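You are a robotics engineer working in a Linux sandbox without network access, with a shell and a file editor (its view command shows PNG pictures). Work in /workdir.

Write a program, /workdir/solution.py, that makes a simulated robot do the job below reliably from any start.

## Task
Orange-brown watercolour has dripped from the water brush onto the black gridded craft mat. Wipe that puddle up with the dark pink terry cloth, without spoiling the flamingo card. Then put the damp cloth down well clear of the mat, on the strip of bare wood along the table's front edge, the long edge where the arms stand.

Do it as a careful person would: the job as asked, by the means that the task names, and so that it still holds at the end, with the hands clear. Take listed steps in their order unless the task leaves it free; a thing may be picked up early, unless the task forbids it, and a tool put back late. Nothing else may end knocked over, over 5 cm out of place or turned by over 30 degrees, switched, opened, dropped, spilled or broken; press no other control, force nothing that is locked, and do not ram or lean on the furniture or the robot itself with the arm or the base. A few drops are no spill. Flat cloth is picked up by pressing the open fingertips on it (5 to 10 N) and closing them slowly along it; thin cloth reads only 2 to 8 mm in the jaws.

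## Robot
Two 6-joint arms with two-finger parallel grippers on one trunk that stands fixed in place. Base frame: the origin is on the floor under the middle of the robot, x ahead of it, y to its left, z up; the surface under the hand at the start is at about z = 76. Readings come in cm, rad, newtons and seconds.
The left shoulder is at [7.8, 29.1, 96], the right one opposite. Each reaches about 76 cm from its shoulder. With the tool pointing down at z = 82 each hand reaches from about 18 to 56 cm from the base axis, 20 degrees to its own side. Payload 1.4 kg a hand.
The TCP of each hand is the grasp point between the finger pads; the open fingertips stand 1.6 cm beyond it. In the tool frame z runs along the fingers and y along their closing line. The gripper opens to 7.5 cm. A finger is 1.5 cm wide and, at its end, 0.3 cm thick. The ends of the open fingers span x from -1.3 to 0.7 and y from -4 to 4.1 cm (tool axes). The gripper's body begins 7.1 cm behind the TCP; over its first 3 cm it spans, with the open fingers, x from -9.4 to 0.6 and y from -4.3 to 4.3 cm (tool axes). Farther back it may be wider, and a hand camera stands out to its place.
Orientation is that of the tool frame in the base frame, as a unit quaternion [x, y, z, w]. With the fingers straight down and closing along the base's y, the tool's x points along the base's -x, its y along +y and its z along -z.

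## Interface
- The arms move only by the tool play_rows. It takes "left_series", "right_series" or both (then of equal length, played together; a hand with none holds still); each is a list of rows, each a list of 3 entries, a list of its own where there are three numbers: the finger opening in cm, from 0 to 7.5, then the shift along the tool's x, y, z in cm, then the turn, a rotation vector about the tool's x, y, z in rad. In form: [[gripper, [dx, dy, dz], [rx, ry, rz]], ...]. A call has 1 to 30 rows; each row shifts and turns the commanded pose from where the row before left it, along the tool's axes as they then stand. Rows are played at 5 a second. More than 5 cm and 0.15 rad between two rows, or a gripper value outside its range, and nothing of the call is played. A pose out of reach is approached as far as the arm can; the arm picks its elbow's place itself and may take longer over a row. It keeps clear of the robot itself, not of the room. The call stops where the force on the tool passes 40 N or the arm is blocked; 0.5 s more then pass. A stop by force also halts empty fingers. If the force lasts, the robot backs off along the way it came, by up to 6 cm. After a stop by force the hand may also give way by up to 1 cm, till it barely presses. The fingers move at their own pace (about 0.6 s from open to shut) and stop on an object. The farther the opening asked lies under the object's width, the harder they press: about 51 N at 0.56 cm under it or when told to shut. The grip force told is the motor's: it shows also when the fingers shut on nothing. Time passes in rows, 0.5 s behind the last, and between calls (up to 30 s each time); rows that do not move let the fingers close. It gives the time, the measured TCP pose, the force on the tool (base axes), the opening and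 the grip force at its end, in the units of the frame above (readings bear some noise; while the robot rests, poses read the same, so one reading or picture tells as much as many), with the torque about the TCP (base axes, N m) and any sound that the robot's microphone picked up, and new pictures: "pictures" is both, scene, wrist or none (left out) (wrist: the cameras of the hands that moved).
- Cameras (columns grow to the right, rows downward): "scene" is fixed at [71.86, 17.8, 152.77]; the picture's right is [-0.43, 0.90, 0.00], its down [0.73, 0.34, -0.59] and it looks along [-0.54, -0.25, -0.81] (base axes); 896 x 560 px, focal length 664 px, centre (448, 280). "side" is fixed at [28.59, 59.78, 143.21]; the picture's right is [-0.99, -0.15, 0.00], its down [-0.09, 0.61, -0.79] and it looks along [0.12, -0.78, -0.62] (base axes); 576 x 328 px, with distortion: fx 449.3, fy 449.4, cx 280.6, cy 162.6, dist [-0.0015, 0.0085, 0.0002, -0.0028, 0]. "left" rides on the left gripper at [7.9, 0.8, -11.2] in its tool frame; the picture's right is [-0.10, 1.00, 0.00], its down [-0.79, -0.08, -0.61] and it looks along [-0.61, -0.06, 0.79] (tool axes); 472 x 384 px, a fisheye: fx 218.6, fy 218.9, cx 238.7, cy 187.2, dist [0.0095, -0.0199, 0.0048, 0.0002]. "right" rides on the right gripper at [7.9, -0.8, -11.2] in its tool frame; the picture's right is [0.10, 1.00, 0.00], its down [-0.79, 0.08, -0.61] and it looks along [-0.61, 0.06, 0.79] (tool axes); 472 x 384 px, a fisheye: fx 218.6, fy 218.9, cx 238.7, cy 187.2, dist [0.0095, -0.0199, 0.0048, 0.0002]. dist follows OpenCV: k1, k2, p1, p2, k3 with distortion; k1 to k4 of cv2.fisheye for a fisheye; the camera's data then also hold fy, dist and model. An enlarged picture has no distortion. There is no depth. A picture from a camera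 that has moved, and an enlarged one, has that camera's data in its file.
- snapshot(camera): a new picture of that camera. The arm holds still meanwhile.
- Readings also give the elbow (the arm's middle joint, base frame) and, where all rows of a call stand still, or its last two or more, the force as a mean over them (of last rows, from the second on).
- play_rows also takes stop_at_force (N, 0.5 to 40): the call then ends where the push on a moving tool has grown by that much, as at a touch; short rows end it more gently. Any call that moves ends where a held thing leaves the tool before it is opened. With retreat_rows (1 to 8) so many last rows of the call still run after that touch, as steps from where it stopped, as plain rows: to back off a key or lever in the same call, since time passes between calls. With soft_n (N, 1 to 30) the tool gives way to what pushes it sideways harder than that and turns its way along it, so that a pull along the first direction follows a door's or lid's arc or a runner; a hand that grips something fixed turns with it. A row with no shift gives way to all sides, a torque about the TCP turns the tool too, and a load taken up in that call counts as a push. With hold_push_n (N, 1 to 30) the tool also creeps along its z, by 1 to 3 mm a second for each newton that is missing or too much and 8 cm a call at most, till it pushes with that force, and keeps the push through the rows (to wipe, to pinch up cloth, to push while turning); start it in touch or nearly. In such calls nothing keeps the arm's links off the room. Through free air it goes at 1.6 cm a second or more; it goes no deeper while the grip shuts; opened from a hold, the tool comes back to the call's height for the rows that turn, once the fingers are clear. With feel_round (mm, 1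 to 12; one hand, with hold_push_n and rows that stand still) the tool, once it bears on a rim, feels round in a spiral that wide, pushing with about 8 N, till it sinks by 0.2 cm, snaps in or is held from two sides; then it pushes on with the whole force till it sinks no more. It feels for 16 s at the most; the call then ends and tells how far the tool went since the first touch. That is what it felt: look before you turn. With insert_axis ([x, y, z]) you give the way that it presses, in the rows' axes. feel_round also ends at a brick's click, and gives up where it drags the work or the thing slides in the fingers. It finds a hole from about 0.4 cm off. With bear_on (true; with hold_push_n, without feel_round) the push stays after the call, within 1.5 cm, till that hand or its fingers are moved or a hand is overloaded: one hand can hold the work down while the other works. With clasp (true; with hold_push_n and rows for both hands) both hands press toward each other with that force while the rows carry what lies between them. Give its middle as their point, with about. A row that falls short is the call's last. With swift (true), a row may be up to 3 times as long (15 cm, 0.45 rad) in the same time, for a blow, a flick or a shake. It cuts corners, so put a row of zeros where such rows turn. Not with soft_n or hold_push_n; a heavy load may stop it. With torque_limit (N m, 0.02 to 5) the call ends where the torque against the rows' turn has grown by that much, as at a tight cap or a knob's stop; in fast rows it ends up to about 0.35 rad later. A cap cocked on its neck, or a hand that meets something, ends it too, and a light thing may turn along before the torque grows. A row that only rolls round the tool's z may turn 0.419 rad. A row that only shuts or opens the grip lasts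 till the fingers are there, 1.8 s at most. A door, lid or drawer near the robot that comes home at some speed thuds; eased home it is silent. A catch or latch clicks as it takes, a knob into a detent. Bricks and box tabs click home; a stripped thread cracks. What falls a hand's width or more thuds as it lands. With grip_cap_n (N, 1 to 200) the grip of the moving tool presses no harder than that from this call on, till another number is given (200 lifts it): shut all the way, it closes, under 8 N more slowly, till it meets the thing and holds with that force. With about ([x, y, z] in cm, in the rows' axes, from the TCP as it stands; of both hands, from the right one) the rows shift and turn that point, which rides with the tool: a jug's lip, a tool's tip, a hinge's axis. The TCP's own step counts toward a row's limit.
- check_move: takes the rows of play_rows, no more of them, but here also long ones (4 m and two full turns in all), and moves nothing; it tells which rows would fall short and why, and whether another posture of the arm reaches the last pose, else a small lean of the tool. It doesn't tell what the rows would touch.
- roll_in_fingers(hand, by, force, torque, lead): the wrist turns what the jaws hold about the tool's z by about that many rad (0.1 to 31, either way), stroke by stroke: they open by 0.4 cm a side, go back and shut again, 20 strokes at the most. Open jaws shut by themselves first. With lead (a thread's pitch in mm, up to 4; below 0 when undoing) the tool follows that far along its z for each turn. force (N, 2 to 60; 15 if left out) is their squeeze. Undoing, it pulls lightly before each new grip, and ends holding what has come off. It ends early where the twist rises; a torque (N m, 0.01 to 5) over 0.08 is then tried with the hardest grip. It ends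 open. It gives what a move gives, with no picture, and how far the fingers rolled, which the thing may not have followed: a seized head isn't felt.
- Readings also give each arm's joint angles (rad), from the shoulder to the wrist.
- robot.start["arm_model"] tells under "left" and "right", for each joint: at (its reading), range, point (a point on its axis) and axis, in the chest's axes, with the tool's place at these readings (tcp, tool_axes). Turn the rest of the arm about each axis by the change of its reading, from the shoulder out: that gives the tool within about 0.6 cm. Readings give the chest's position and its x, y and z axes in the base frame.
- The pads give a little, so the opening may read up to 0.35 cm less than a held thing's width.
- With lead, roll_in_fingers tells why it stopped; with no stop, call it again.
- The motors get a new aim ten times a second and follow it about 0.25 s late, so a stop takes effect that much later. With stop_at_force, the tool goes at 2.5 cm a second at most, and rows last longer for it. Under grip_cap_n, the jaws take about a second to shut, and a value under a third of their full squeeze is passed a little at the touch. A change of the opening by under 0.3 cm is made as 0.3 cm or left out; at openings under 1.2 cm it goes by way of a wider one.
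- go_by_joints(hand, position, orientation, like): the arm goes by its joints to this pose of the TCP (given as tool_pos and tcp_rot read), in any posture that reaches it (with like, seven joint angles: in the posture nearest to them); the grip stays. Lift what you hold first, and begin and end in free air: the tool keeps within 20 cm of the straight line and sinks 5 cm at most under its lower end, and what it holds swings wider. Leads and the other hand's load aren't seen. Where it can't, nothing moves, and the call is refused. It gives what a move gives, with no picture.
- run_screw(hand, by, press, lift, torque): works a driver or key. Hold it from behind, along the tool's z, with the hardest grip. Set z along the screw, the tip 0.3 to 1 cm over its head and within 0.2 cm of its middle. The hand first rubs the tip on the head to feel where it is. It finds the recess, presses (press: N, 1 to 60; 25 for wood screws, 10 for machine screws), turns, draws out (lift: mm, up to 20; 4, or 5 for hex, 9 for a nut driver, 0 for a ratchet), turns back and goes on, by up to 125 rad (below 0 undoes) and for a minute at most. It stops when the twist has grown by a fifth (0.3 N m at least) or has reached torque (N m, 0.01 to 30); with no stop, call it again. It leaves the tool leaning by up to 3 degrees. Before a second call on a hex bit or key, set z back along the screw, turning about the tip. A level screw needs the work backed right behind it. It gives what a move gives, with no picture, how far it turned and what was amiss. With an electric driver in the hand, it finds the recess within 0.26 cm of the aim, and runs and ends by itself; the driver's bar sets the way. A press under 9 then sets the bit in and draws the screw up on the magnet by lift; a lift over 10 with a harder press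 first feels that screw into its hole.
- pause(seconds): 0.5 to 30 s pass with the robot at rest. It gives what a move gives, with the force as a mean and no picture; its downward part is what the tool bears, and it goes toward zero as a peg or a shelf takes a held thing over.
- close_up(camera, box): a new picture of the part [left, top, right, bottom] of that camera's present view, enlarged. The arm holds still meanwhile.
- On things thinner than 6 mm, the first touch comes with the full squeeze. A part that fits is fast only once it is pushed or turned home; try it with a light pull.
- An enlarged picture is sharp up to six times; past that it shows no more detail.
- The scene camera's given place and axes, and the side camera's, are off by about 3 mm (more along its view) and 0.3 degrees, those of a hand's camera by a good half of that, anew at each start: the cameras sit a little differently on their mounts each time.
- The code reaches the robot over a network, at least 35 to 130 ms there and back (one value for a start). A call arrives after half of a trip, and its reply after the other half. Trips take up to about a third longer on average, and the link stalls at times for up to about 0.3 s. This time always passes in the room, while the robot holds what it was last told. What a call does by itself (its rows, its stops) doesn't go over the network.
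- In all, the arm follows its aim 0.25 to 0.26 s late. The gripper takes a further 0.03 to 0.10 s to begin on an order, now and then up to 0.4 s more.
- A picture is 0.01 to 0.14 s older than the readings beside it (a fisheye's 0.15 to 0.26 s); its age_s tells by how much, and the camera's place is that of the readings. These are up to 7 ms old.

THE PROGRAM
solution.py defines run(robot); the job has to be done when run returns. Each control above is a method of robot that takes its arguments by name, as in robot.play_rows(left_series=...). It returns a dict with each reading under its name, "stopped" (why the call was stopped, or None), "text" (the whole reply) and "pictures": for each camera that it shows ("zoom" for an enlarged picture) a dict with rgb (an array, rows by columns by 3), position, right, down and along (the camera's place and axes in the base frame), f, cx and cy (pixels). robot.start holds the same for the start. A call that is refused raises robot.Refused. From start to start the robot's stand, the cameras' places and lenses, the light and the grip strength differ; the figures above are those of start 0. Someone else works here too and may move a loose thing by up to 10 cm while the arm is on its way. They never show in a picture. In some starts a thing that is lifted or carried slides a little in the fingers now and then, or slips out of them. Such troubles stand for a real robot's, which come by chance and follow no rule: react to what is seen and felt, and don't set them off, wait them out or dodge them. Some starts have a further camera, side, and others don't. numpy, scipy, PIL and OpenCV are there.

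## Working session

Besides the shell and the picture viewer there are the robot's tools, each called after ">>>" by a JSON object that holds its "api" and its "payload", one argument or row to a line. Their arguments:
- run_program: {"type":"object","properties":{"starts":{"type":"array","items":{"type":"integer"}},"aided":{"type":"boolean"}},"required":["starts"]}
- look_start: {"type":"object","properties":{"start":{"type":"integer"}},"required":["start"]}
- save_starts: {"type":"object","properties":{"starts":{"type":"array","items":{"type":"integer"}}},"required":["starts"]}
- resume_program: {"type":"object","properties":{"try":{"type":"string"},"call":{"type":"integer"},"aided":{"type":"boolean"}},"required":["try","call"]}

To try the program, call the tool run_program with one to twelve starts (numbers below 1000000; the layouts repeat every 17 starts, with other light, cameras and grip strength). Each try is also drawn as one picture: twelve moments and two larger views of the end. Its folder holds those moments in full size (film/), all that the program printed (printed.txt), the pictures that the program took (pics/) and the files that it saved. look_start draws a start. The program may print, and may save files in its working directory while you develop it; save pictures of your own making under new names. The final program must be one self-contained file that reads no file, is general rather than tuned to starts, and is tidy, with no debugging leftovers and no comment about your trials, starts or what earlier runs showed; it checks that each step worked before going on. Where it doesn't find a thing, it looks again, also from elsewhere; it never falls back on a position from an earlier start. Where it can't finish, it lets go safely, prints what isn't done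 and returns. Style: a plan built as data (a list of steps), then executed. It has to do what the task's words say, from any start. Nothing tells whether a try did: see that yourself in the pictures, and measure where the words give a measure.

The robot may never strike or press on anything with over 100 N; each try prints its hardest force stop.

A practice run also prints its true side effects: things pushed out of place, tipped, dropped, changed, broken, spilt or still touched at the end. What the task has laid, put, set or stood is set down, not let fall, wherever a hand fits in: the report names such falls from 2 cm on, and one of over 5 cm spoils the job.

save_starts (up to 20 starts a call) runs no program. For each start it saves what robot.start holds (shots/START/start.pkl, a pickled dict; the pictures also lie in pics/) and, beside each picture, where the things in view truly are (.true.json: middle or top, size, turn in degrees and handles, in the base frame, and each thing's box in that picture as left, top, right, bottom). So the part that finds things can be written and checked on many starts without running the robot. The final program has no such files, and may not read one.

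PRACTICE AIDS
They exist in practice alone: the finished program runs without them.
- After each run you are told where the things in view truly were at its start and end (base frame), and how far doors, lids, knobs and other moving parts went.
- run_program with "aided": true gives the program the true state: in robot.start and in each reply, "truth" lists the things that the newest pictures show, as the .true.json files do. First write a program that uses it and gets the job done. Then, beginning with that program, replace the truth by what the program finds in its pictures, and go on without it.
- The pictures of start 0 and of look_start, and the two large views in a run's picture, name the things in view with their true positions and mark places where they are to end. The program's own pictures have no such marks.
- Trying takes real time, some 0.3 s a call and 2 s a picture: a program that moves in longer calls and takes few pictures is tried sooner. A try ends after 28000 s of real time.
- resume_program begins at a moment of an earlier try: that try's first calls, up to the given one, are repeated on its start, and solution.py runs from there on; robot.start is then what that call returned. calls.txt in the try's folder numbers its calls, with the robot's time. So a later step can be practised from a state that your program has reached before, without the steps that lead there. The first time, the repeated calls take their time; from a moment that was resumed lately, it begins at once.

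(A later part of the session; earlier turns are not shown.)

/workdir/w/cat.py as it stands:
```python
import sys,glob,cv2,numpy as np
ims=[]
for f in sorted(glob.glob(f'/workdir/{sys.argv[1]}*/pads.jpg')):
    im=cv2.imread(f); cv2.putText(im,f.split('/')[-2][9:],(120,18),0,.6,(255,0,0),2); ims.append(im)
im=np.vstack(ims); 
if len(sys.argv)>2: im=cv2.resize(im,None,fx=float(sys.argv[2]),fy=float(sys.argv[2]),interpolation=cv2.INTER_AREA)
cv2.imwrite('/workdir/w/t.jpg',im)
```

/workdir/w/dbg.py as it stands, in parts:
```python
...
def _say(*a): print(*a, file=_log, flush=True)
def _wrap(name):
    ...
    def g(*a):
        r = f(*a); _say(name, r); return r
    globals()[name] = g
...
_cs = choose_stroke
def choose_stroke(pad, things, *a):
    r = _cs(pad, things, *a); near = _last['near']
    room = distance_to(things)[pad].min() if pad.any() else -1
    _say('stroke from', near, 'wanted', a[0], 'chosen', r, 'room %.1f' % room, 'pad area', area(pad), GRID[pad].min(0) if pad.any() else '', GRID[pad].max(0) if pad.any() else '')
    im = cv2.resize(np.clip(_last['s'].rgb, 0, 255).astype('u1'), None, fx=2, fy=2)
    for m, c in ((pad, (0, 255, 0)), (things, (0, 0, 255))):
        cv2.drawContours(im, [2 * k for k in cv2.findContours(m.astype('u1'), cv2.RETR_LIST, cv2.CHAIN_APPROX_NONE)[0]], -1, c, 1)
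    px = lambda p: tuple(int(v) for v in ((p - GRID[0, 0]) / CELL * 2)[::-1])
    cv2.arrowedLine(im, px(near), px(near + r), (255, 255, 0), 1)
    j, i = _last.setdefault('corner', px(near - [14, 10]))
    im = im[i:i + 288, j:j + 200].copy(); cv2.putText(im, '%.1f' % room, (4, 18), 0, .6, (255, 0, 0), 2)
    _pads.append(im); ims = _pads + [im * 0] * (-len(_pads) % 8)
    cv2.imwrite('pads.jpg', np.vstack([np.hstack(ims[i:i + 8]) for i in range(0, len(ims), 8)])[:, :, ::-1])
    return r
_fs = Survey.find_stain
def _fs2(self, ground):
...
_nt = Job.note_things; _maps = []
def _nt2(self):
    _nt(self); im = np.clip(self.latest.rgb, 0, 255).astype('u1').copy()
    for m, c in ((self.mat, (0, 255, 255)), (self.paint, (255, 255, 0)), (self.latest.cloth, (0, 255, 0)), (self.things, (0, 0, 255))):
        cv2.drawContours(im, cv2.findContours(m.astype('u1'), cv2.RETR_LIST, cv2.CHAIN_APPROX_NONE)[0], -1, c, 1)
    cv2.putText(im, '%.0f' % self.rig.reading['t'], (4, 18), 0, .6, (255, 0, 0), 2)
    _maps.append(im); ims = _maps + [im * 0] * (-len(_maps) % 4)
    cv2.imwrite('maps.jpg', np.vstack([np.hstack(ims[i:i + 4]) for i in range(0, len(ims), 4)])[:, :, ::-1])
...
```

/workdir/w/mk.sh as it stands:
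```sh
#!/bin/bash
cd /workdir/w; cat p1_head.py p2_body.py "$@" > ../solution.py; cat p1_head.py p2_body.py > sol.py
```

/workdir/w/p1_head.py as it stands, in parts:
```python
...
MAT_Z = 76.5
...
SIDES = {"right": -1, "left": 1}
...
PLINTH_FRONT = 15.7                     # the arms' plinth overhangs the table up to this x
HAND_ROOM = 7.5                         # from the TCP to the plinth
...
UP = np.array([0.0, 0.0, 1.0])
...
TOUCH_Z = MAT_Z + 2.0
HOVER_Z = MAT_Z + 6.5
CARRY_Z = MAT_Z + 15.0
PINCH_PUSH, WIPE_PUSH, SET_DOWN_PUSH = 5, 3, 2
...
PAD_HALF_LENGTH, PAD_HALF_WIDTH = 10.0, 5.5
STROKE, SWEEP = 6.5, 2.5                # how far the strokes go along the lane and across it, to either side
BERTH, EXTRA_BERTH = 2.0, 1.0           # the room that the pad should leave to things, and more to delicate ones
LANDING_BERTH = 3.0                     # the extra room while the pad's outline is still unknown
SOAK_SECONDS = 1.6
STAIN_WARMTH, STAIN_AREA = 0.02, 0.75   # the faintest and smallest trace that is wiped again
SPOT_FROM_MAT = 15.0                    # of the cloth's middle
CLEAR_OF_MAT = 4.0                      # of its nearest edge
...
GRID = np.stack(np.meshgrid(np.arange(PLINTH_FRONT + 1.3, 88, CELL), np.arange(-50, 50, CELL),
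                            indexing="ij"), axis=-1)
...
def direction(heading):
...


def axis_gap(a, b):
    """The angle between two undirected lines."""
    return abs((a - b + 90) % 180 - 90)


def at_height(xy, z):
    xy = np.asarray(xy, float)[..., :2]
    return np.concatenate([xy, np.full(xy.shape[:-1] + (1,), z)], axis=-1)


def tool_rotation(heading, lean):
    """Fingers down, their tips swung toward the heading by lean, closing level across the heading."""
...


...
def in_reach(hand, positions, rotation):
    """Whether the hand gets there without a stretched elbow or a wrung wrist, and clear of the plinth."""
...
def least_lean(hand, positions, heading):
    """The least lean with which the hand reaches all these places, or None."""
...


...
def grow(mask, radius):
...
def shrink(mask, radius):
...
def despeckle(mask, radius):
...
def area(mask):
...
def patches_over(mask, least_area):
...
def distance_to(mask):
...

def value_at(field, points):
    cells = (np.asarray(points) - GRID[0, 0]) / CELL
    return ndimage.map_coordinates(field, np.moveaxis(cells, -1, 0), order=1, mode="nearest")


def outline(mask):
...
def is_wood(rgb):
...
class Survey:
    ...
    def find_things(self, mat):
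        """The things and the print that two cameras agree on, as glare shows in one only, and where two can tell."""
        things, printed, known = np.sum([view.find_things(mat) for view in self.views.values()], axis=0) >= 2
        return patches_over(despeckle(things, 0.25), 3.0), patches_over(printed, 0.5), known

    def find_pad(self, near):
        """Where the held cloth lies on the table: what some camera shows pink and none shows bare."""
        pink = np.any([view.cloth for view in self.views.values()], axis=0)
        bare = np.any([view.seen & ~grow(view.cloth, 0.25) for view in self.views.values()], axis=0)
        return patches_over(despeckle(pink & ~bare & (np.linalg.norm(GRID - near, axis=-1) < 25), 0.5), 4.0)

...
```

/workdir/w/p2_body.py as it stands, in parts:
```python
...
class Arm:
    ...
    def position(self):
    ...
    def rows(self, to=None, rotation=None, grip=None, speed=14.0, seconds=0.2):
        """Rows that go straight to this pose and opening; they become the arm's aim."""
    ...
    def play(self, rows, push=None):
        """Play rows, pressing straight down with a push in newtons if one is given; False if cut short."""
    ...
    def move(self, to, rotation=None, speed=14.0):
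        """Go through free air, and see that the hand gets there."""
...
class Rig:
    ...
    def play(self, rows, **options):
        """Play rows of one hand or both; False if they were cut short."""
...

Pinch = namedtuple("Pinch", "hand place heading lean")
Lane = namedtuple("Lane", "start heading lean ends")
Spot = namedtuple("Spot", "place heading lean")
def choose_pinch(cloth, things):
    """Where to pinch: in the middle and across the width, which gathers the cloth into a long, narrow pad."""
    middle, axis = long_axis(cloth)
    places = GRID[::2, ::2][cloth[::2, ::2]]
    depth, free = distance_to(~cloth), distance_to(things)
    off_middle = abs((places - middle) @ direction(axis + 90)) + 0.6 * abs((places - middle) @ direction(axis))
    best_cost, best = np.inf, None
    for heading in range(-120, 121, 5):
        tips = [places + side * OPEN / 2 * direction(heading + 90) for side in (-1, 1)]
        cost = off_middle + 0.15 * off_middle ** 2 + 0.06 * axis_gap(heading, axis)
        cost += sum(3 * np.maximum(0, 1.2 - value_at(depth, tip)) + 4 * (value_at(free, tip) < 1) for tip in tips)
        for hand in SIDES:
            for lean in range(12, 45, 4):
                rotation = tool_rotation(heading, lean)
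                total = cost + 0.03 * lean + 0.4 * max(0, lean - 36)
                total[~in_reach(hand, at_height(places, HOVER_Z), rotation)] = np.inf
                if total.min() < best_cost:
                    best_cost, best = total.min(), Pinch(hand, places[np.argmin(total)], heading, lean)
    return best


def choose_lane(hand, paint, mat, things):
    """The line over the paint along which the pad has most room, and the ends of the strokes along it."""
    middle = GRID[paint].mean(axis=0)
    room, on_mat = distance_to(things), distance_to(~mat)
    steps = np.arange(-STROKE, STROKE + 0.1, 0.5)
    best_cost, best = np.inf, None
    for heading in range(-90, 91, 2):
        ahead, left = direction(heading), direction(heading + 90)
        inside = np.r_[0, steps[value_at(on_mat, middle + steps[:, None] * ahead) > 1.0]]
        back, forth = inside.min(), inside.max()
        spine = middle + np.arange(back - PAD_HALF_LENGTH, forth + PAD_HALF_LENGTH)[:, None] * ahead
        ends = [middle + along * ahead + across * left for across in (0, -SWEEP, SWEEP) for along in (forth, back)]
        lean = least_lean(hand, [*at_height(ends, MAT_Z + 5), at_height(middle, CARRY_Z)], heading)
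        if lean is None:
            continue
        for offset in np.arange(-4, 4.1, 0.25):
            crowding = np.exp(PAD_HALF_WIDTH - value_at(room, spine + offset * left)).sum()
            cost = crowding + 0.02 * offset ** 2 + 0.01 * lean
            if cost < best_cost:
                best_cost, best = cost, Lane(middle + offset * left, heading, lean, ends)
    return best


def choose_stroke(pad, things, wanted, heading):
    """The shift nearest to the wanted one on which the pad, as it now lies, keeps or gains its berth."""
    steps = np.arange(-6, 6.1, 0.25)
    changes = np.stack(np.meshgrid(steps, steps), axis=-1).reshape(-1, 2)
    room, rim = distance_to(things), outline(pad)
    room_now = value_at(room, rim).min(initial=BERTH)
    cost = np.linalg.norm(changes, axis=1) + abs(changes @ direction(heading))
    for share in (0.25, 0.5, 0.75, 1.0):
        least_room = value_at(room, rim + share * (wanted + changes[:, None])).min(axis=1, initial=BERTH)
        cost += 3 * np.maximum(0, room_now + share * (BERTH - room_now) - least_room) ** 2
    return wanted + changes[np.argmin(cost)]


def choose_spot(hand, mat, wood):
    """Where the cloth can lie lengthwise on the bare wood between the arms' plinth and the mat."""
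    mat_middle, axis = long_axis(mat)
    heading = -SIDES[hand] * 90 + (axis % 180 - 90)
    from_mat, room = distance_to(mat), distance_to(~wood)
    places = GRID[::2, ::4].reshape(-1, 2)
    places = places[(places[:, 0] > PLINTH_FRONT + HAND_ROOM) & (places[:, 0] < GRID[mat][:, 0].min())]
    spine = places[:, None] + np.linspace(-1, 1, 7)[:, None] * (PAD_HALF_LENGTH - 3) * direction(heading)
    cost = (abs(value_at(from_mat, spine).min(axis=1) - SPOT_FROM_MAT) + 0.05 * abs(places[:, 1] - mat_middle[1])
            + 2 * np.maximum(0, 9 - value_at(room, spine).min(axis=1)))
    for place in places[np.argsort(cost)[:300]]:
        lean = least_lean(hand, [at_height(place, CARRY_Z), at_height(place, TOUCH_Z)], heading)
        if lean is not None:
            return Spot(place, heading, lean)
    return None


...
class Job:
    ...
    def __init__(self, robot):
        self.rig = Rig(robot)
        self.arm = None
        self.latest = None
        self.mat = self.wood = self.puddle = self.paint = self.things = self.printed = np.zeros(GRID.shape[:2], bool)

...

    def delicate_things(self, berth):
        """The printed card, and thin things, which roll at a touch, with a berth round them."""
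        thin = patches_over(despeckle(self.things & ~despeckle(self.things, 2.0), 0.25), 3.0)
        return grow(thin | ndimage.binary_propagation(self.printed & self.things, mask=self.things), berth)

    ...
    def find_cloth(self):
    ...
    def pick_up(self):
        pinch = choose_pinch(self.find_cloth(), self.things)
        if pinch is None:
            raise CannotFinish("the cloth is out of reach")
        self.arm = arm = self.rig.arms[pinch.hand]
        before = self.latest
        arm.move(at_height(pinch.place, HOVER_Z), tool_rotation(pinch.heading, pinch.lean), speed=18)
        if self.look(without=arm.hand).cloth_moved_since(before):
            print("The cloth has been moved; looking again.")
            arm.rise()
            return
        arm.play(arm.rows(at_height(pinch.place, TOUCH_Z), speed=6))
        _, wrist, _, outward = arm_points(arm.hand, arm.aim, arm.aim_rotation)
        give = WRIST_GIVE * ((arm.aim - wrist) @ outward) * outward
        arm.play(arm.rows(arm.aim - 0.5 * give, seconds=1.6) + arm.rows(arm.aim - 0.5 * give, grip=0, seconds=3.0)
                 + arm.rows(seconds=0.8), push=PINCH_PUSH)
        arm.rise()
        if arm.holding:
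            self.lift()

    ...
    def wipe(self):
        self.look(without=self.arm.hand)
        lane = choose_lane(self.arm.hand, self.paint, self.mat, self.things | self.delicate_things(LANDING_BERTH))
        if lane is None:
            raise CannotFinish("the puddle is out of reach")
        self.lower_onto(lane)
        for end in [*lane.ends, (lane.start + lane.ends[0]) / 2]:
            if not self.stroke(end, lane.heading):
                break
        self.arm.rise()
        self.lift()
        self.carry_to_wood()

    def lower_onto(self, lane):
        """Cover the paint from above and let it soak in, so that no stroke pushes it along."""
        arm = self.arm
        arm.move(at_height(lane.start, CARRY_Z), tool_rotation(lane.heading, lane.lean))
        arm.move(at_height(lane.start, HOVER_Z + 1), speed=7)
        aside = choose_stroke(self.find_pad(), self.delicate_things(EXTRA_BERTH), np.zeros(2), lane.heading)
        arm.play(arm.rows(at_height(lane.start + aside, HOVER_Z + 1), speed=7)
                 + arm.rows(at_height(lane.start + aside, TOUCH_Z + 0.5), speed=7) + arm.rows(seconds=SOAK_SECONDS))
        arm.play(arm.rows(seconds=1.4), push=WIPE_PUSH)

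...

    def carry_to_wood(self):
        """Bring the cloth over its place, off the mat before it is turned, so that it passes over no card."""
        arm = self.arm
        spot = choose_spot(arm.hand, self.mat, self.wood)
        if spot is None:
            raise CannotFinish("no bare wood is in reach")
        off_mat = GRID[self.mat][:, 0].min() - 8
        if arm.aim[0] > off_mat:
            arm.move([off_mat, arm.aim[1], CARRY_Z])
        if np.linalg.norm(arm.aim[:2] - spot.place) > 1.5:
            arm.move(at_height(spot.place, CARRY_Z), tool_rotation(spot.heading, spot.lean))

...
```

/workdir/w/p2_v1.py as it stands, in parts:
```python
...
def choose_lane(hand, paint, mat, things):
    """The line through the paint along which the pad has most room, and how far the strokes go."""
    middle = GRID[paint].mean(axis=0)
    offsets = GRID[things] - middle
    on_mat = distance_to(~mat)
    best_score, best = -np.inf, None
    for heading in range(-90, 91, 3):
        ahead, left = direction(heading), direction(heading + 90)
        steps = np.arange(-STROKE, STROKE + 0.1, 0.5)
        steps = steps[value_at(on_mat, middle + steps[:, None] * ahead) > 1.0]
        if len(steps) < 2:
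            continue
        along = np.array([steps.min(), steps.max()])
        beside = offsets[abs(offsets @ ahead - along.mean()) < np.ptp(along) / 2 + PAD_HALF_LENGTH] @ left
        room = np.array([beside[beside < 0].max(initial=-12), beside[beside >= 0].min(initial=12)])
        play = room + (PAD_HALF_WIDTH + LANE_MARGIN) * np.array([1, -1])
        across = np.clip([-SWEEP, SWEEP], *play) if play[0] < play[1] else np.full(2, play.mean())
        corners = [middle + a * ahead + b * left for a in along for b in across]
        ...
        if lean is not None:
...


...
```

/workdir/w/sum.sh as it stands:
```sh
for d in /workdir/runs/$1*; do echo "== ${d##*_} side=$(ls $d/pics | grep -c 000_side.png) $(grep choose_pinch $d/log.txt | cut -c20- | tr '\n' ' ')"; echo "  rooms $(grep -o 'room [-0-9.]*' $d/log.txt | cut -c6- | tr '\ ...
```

View /workdir/w/t.jpg

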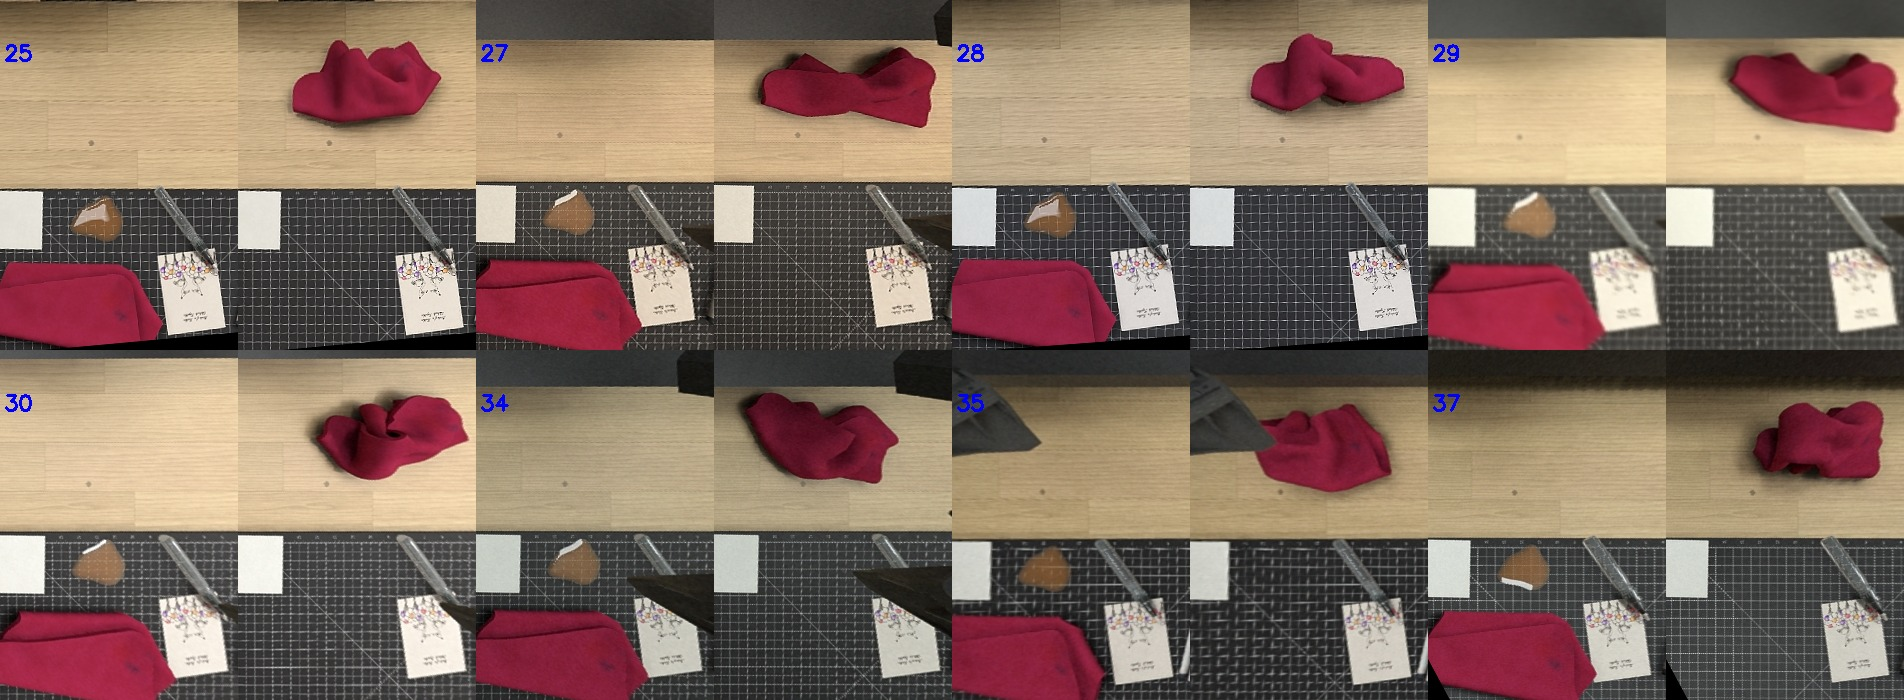

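```bash
cd /workdir/w; cp p1_head.py p1_v2.py; cp p2_body.py p2_v2.py; python3 - <<'E'
s=open('p1_head.py').read()
def rep(a,b):
    global s
    assert s.count(a)==1,a
    s=s.replace(a,b)
a=s.index('BERTH, EXTRA_BERTH'); b=s.index('SOAK_SECONDS')
s=s[:a]+'''BERTH = 2.0                             # the room that the pad should leave to any thing
THIN_BERTH, CARD_BERTH = 1.0, 2.0       # more for thin things, which roll at a touch, and for the printed card
LANDING_CAUTION = 1.5                   # and more again for these while the pad's outline is still unknown
'''+s[b:]
rep("SPOT_FROM_MAT = 15.0 ","SPOT_FROM_MAT = 16.5 ")
rep('''def value_at(field, points):''','''def clearance(mask):
    """The distance to a mask, below zero inside it."""
    return np.minimum(distance_to(mask), 100) - distance_to(~mask)


def value_at(field, points):''')
rep('''def axis_gap(a, b):
    """The angle between two undirected lines."""
    return abs((a - b + 90) % 180 - 90)
''','''def axis_gap(a, b):
    """The smaller turn from one undirected line to another."""
    return (b - a + 90) % 180 - 90


def level_turn(angle):
    return Rotation.from_rotvec(angle * UP, degrees=True)
''')
open('p1_head.py','w').write(s)

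s=open('p2_body.py').read()
rep('Pinch = namedtuple("Pinch", "hand place heading lean")','Pinch = namedtuple("Pinch", "hand place heading lean skew")')
rep('Lane = namedtuple("Lane", "start heading lean ends")','Lane = namedtuple("Lane", "start heading rotation ends")')
rep('''        cost = off_middle + 0.15 * off_middle ** 2 + 0.06 * axis_gap(heading, axis)
''','''        cost = off_middle + 0.15 * off_middle ** 2 + 0.06 * abs(axis_gap(heading, axis))
''')
rep('''        for hand in SIDES:
            for lean in range(12, 45, 4):''','''        skew = np.clip(axis_gap(heading, axis) / 2, -15, 15)     # the jaws draw the cloth halfway into line
        for hand in SIDES:
            for lean in range(12, 45, 4):''')
rep("places[np.argmin(total)], heading, lean)","places[np.argmin(total)], heading, lean, skew)")
rep("def choose_lane(hand, paint, mat, things):","def choose_lane(pinch, paint, mat, room):")
rep("    room, on_mat = distance_to(things), distance_to(~mat)\n","    on_mat = distance_to(~mat)\n")
rep('''        lean = least_lean(hand, [*at_height(ends, MAT_Z + 5), at_height(middle, CARRY_Z)], heading)
        if lean is None:
            continue
''','''        lean = least_lean(pinch.hand, [*at_height(ends[:2], HOVER_Z), at_height(middle, CARRY_Z)], heading - pinch.skew)
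        if lean is None:
            continue
        rotation = tool_rotation(heading - pinch.skew, lean)
''')
rep("Lane(middle + offset * left, heading, lean, ends)","Lane(middle + offset * left, heading, rotation, ends)")
a=s.index('def choose_stroke'); b=s.index('def choose_spot')
s=s[:a]+'''def choose_stroke(arm, pad, room, wanted, heading):
    """The shift and turn nearest to the wanted shift with which the pad, as it lies, keeps or gains its berth."""
    here, ahead, left = arm.position[:2], direction(heading), direction(heading + 90)
    cut, aside = (steps.ravel() for steps in np.meshgrid(np.linspace(0, 0.5, 6) * (wanted @ ahead),
                                                         np.arange(-6, 6.1, 0.25)))
    shifts = wanted - cut[:, None] * ahead + aside[:, None] * left
    rim = outline(pad)
    room_now = value_at(room, rim).min(initial=BERTH)
    best_cost, best = np.inf, (np.zeros(2), 0)
    for turn in range(-9, 10, 3):
        cost = 2 * abs(cut) + abs(aside) + 0.2 * abs(turn)
        cost[~in_reach(arm.hand, at_height(here + shifts, TOUCH_Z), level_turn(turn) * arm.aim_rotation)] = np.inf
        for share in (0.25, 0.5, 0.75, 1.0):
            turned = here + level_turn(share * turn).apply(at_height(rim - here, 0))[:, :2]
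            least_room = value_at(room, turned + share * shifts[:, None]).min(axis=1, initial=BERTH)
            cost += 3 * np.maximum(0, room_now + share * (BERTH - room_now) - least_room) ** 2
        if cost.min() < best_cost:
            best_cost, best = cost.min(), (shifts[np.argmin(cost)], turn)
    return best


'''+s[b:]
rep('''        self.arm = None
        self.latest = None
''','''        self.arm = self.pinch = self.latest = None
''')
a=s.index('    def delicate_things'); b=s.index('    def find_pad')
s=s[:a]+'''    def room_to_delicate_things(self):
        thin = patches_over(despeckle(self.things & ~despeckle(self.things, 2.0), 0.25), 3.0)
        card = despeckle(ndimage.binary_propagation(self.printed & self.things, mask=self.things), 1.25)
        return np.minimum(clearance(thin) - THIN_BERTH, clearance(card) - CARD_BERTH)

    def room(self, caution=0.0):
        return np.minimum(clearance(self.things), self.room_to_delicate_things() - caution)

'''+s[b:]
rep("        pinch = choose_pinch(self.find_cloth(), self.things)","        self.pinch = pinch = choose_pinch(self.find_cloth(), self.things)")
rep("choose_lane(self.arm.hand, self.paint, self.mat, self.things | self.delicate_things(LANDING_BERTH))","choose_lane(self.pinch, self.paint, self.mat, self.room(LANDING_CAUTION))")
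a=s.index('        arm.move(at_height(lane.start, CARRY_Z), tool_rot'); b=s.index('    def carry_to_wood')
s=s[:a]+'''        arm.move(at_height(lane.start, CARRY_Z), lane.rotation)
        arm.move(at_height(lane.start, HOVER_Z + 1), speed=7)
        shift, turn = choose_stroke(arm, self.find_pad(), self.room_to_delicate_things(), np.zeros(2), lane.heading)
        arm.play(arm.rows(at_height(lane.start + shift, HOVER_Z + 1), level_turn(turn) * lane.rotation, speed=7)
                 + arm.rows(at_height(arm.aim, TOUCH_Z + 0.5), speed=7) + arm.rows(seconds=SOAK_SECONDS))
        arm.play(arm.rows(seconds=1.4), push=WIPE_PUSH)

    def stroke(self, end, heading):
        """Slide the pad toward this end, allowing for the way that the pressed wrist gives to one side."""
        arm, here, left = self.arm, self.arm.position[:2], direction(heading + 90)
        shift, turn = choose_stroke(arm, self.find_pad(), self.room(), end - here, heading)
        drift = ((here - arm.aim[:2]) @ left) * left
        goal = at_height(here + shift - drift, arm.aim[2])
        return arm.play(arm.rows(goal, level_turn(turn) * arm.aim_rotation, speed=6))

'''+s[b:]
open('p2_body.py','w').write(s)

s=open('dbg.py').read()
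a=s.index('def choose_stroke(pad'); b=s.index('    im = cv2.resize')
s=s[:a]+'''def choose_stroke(arm, pad, field, *a):
    out = _cs(arm, pad, field, *a); r = out[0]; near = _last['near']; job = _last['job']; things = job.things
    card = despeckle(ndimage.binary_propagation(job.printed & things, mask=things), 1.25)
    thin = patches_over(despeckle(things & ~despeckle(things, 2.0), 0.25), 3.0)
    room = '/'.join('%.1f' % clearance(m)[pad].min(initial=9.9) for m in (things & ~grow(card | thin, 1.5), thin, card))
    _say('stroke from', near, 'wanted', a[0], 'chosen', *out, 'room', room, 'pad area', area(pad), GRID[pad].min(0) if pad.any() else '', GRID[pad].max(0) if pad.any() else '')
'''+s[b:]
rep("cv2.putText(im, '%.1f' % room, (4, 18), 0, .6, (255, 0, 0), 2)","cv2.putText(im, room + ' %d' % out[1], (4, 280), 0, .55, (255, 255, 255), 1)")
rep("[:, :, ::-1])\n    return r\n","[:, :, ::-1])\n    return out\n")
rep("    _nt(self); im","    _nt(self); _last['job'] = self; im")
rep("r = f(*a); _say(name, r); return r","r = f(*a); _say(name, r and [v.as_euler('ZYX', degrees=True) if isinstance(v, Rotation) else v for v in r]); return r")
open('dbg.py','w').write(s)
E
sed -i "s#room \[-0-9.\]#room [-0-9./]#; s/cut -c20-/cut -c13-/" sum.sh
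./mk.sh dbg.py; python3 replay.py 009; grep -E "^stroke|^choose_l" rp/009_start28/log.txt rp/009_start34/log.txt rp/009_start29/log.txt -h| cut -c1-110;  python3 -c "
from sol import *
class A: hand='right'; position=np.array([42,1,79.]); aim_rotation=tool_rotation(0,20)
z=np.zeros(GRID.shape[:2],bool); print(choose_stroke(A,z,clearance(z),np.array([3.,0]),0))"
```

```text
009_start25 Done.
009_start27 Done.
009_start28 Done.
009_start29 Done.
009_start30 Done.
009_start34 Done.
009_start35 Done.
009_start37 Done.
choose_lane [array([46.9,  1. ]), -6, array([161.6,  34. , 180. ]), [array([53.5,  1.6]), array([43.6,  2.6]),
stroke from [46.5  1.3] wanted [0. 0.] chosen [-0.3 -2.5] 0 room 3.2/1.8/1.5 pad area 115.9375 [37.5 -2.2] [56
stroke from [47.   0.1] wanted [6.5 1.5] chosen [ 6.3 -0.8] -9 room 1.4/1.8/1.2 pad area 192.125 [35.5 -4. ] [
stroke from [54.4  0.2] wanted [-10.8   2.4] chosen [-11.2  -1.3] -9 room -0.5/3.5/1.1 pad area 218.375 [42.2 
stroke from [42.  -1.1] wanted [11.3  0.1] chosen [5.8 1.2] -3 room 1.0/4.5/4.2 pad area 227.5 [30.2 -8.2] [54
stroke from [47.2  0.4] wanted [-3.9 -0.2] chosen [-4.1 -1.7] -9 room 0.7/3.1/-0.5 pad area 228.5625 [35.5 -6.
stroke from [42.  -1.2] wanted [11.8  5.2] chosen [5.8 1.1] -3 room 1.0/4.4/3.9 pad area 228.5625 [30.2 -8. ] 
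stroke from [48.   0.4] wanted [-4.1  4.8] chosen [-3.8 -1.3] 0 room 0.2/3.3/-0.8 pad area 230.3125 [36.5 -7. 
stroke from [44.5 -0.2] wanted [5.7 1.5] chosen [ 3.8 -0.3] 0 room 1.0/4.3/1.5 pad area 231.375 [33.2 -7.8] [5
choose_lane [array([41.4,  1.4]), -6, array([172.3,  16. , 180. ]), [array([47.9,  1.5]), array([38.5,  2.5]),
stroke from [41.5  1.6] wanted [0. 0.] chosen [0. 0.] 0 room 3.3/3.2/4.0 pad area 118.625 [31.5 -1.5] [53.  7.
stroke from [41.7  1.8] wanted [ 6.2 -0.3] chosen [ 6.2 -0.6] 0 room 1.8/2.0/2.8 pad area 182.75 [29.8 -2.8] [
stroke from [48.   1.7] wanted [-9.5  0.8] chosen [-9.7 -0.5] 0 room 1.8/3.0/3.2 pad area 192.125 [34.8 -3. ] 
stroke from [40.4  2.2] wanted [ 7.3 -3.1] chosen [ 7.6 -0.4] 0 room 1.5/2.8/2.5 pad area 196.5625 [28.  -2.8]
stroke from [47.9  1.5] wanted [-9.7 -1.5] chosen [-9.5 -0. ] -6 room 1.8/3.1/3.0 pad area 206.25 [34.5 -3.2] 
stroke from [40.4  2. ] wanted [7.8 2. ] chosen [ 7.6 -0.8] -9 room 1.0/3.3/2.0 pad area 219.375 [28.  -3.5] [
stroke from [48.3  1.3] wanted [-9.5  3.6] chosen [-9.8  1.2] -6 room 1.5/3.3/2.6 pad area 226.5 [35.  -3.8] [
stroke from [40.4  2.7] wanted [ 4.3 -1.3] chosen [ 4.3 -1. ] -9 room 1.8/3.3/1.2 pad area 221.125 [27.8 -2.8]
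choose_lane [array([41.2, -4.9]), -2, array([178.7,  16. , 180. ]), [array([47.8, -3.4]), array([37.8, -3. ]),
stroke from [41.2 -4.4] wanted [0. 0.] chosen [0. 0.] 0 room 2.8/6.1/6.0 pad area 61.0625 [32.  -9.8] [52. -1.
stroke from [41.5 -4.2] wanted [6.3 0.9] chosen [6.3 0.9] 0 room 2.3/4.0/4.2 pad area 165.0625 [ 29. -10.] [53
stroke from [47.4 -3.1] wanted [-9.6  0.1] chosen [-9.7 -0.7] 0 room 4.5/2.9/3.4 pad area 162.5 [35. -9.] [59.
stroke from [39.5 -2.6] wanted [ 8.2 -3.3] chosen [ 8.2 -2.8] 0 room 3.3/4.2/2.9 pad area 170.5625 [27.2 -8.5]
stroke from [47.6 -5.6] wanted [-9.9  0.1] chosen [-9.9  0.1] 0 room 2.2/4.9/5.4 pad area 165.875 [ 35.  -10.5
stroke from [39.5 -5.5] wanted [8.4 4.6] chosen [8.3 1.4] 0 room 0.8/5.6/5.7 pad area 174.8125 [ 27.2 -11. ] [
stroke from [47.5 -4.3] wanted [-9.7  3.8] chosen [-9.7  2.3] 0 room 3.4/4.0/4.2 pad area 168.5625 [35.  -9.5]
stroke from [39.5 -1.4] wanted [ 5.  -2.7] chosen [ 5.  -2.7] 0 room 4.3/3.3/2.0 pad area 173.3125 [27.2 -7.5]
choose_lane [array([42.4, -3.9]), -4, array([176.7,  16. , 180. ]), [array([49.2, -0.3]), array([38.2,  0.4]),
stroke from [43.  -3.4] wanted [0. 0.] chosen [0. 0.] 0 room 4.7/3.7/4.9 pad area 56.3125 [34.  -8.8] [53.2  0
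stroke from [43.4 -3.1] wanted [5.8 2.8] chosen [ 5.5 -1.2] 0 room 4.0/1.6/2.7 pad area 162.625 [31.  -9.2] [5
stroke from [49.8 -3.5] wanted [-11.5   4. ] chosen [-11.8  -0. ] 0 room 3.9/3.8/4.2 pad area 163.625 [37.  -9
stroke from [40.8 -1.9] wanted [ 8.2 -0.9] chosen [ 8.1 -1.9] 0 room 4.5/3.0/2.2 pad area 172.6875 [28.8 -7.8]
stroke from [49.7 -4.5] wanted [-11.7   2.5] chosen [-11.7   2.5] 0 room 3.0/4.8/4.7 pad area 169.0625 [37.  -
stroke from [40.7 -2. ] wanted [8.7 4.2] chosen [ 8.3 -1. ] 0 room 4.4/3.2/2.2 pad area 174.25 [28.5 -7.8] [53
stroke from [49.9 -3.4] wanted [-11.5   6.4] chosen [-11.9   0.4] -3 room 4.0/3.8/3.7 pad area 171.1875 [37.2 
stroke from [40.5 -2. ] wanted [ 5.3 -0. ] chosen [ 5.1 -2. ] 0 room 4.4/3.2/2.0 pad area 175.0 [28.2 -7.8] [5
(array([3., 0.]), 0)
```

View /workdir/runs/009_start34/maps.jpg

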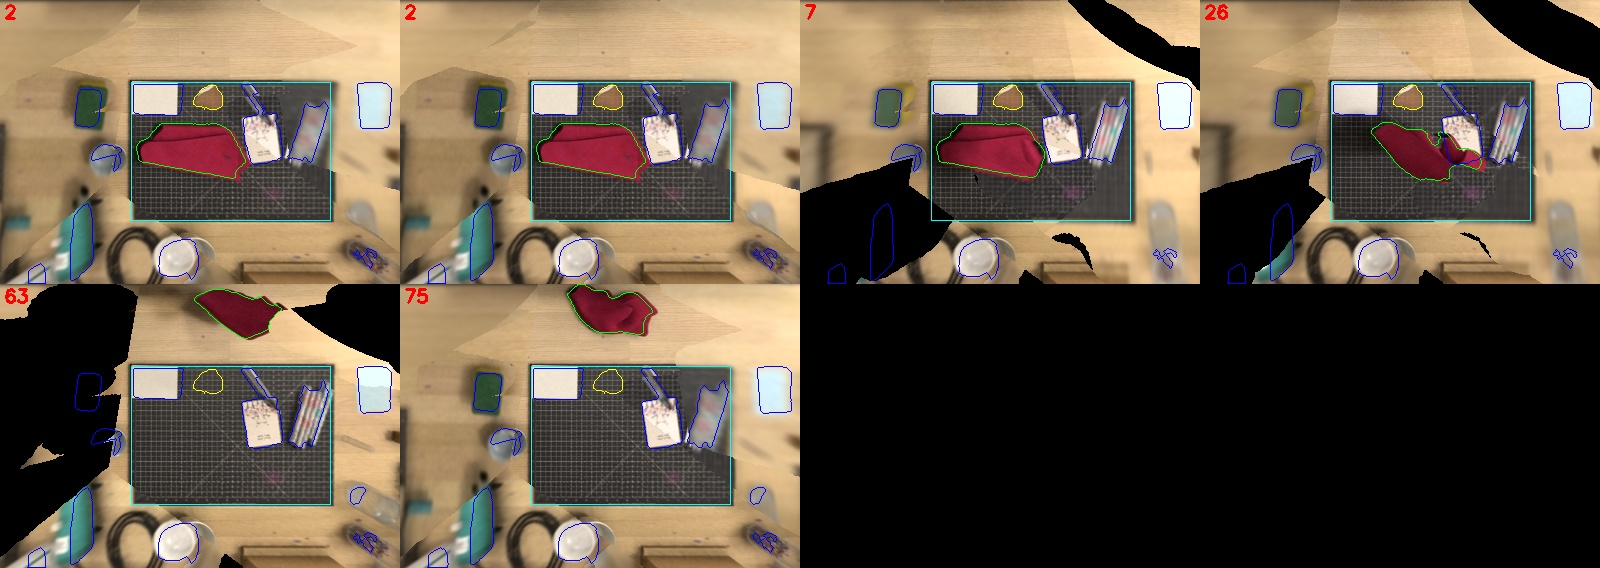

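```bash
cd /workdir/w; python3 - <<'E'
s=open('p1_head.py').read()
def rep(a,b):
    global s
    assert s.count(a)==1,a
    s=s.replace(a,b)
rep('''        """The things and the print that two cameras agree on, as glare shows in one only, and where two can tell."""
''','''        """The things and the print that two cameras agree on, as glare shows in one only, and the ground known."""
''')
rep('''        return patches_over(despeckle(things, 0.25), 3.0), patches_over(printed, 0.5), known
''','''        known = shrink(grow(known | (self.seen & is_wood(self.plain)), 1.0), 1.0)
        return patches_over(despeckle(things, 0.25), 3.0), patches_over(printed, 0.5), known
''')
open('p1_head.py','w').write(s)
s=open('p2_body.py').read()
rep('''    places = places[(places[:, 0] > PLINTH_FRONT + HAND_ROOM) & (places[:, 0] < GRID[mat][:, 0].min())]
''','''    farthest = GRID[mat][:, 0].min() - CLEAR_OF_MAT - PAD_HALF_WIDTH
    places = places[(places[:, 0] > PLINTH_FRONT + HAND_ROOM) & (places[:, 0] < farthest)]
''')
rep("+ 2 * np.maximum(0, 9 - value_at(room, spine).min(axis=1)))","+ 0.8 * np.maximum(0, 9 - value_at(room, spine).min(axis=1)))")
open('p2_body.py','w').write(s)
E
./mk.sh dbg.py; python3 replay.py 009 side; grep -m1 choose_spot rp/009*/log.txt; for s in 25 27 28 29 30 34 35 37; do grep -o 'room [-0-9./]*' rp/009_start$s/log.txt | cut -c6- | head -8 | tr '\n' ' '; grep -h ^stain rp/009_start$s/log.txt | cut -c1-16 | tr '\n' ' '; echo; done; rm -r rp/009_start29 rp/009_start27 rp/009_start37; python3 cat.py w/rp/009 0.9
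```

```text
009_start25 Done.
009_start27 Done.
009_start28 Done.
009_start29 Done.
009_start30 Done.
009_start34 Stopped: the right hand does not get to [24.  8. 92.]
The hands could not be taken clear: end
Not done: wipe up the puddle; put the cloth on the bare wood
009_start35 Done.
009_start37 Done.
rp/009_start25/log.txt:choose_spot [array([27.,  8.]), np.float64(87.9979454555036), 16]
rp/009_start27/log.txt:choose_spot [array([23.5,  2. ]), np.float64(90.0), 16]
rp/009_start28/log.txt:choose_spot [array([26.,  8.]), np.float64(88.99664834613853), 16]
rp/009_start29/log.txt:choose_spot [array([23.5,  2. ]), np.float64(90.99506797545669), 16]
rp/009_start30/log.txt:choose_spot [array([25.5,  8. ]), np.float64(90.0), 16]
rp/009_start34/log.txt:choose_spot [array([23.5,  8. ]), np.float64(90.0), 16]
rp/009_start35/log.txt:choose_spot [array([23.5,  2. ]), np.float64(90.0), 16]
rp/009_start37/log.txt:choose_spot [array([23.5,  8. ]), np.float64(89.00683483179594), 16]
1.2/3.0/3.5 2.5/2.3/2.8 0.5/4.2/2.6 1.0/3.8/3.0 0.5/3.8/2.2 0.5/5.0/3.5 0.2/4.0/2.0 0.8/6.2/3.0 stain max 0.008  
3.4/9.0/5.0 2.3/5.1/3.0 2.8/4.3/2.7 2.9/4.6/2.3 2.0/4.9/3.6 2.4/4.9/2.8 3.8/3.3/2.0 4.3/3.1/0.9 stain max 0.021  
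1.2/2.8/1.8 2.1/2.4/1.5 0.2/4.4/1.2 1.2/4.7/3.8 1.3/3.7/-0.2 1.2/4.6/3.8 1.0/4.0/-0.5 1.4/4.7/1.8 stain max 0.009  
-3.8/6.3/6.0 1.8/3.9/4.2 2.9/2.9/3.4 2.7/4.0/2.9 0.8/4.9/5.3 0.5/5.4/5.6 1.9/4.0/4.3 3.7/3.3/2.0 stain max 0.049  stain max 0.008  
4.2/3.2/2.8 1.8/3.2/2.5 2.2/5.9/2.0 1.5/3.2/2.2 2.0/6.1/2.0 1.3/3.5/2.5 2.2/5.4/1.6 1.6/2.8/2.0 stain max 0.006  
4.0/3.0/4.0 2.2/1.8/3.2 2.7/3.2/3.0 2.2/2.6/2.5 2.3/3.3/3.0 1.8/2.8/2.2 2.0/3.6/2.5 2.4/2.0/1.5 
-3.0/3.5/3.8 1.2/2.2/4.1 2.2/3.8/2.7 1.8/1.3/3.5 1.5/4.4/3.5 2.2/1.2/3.2 1.8/4.3/3.5 2.2/1.2/3.1 stain max 0.014  
2.7/3.5/3.4 1.8/3.4/3.5 2.4/5.2/2.8 2.9/2.8/3.1 1.2/6.5/4.3 1.2/4.2/4.5 2.3/4.9/2.5 2.5/3.0/3.0 stain max 0.010  
```

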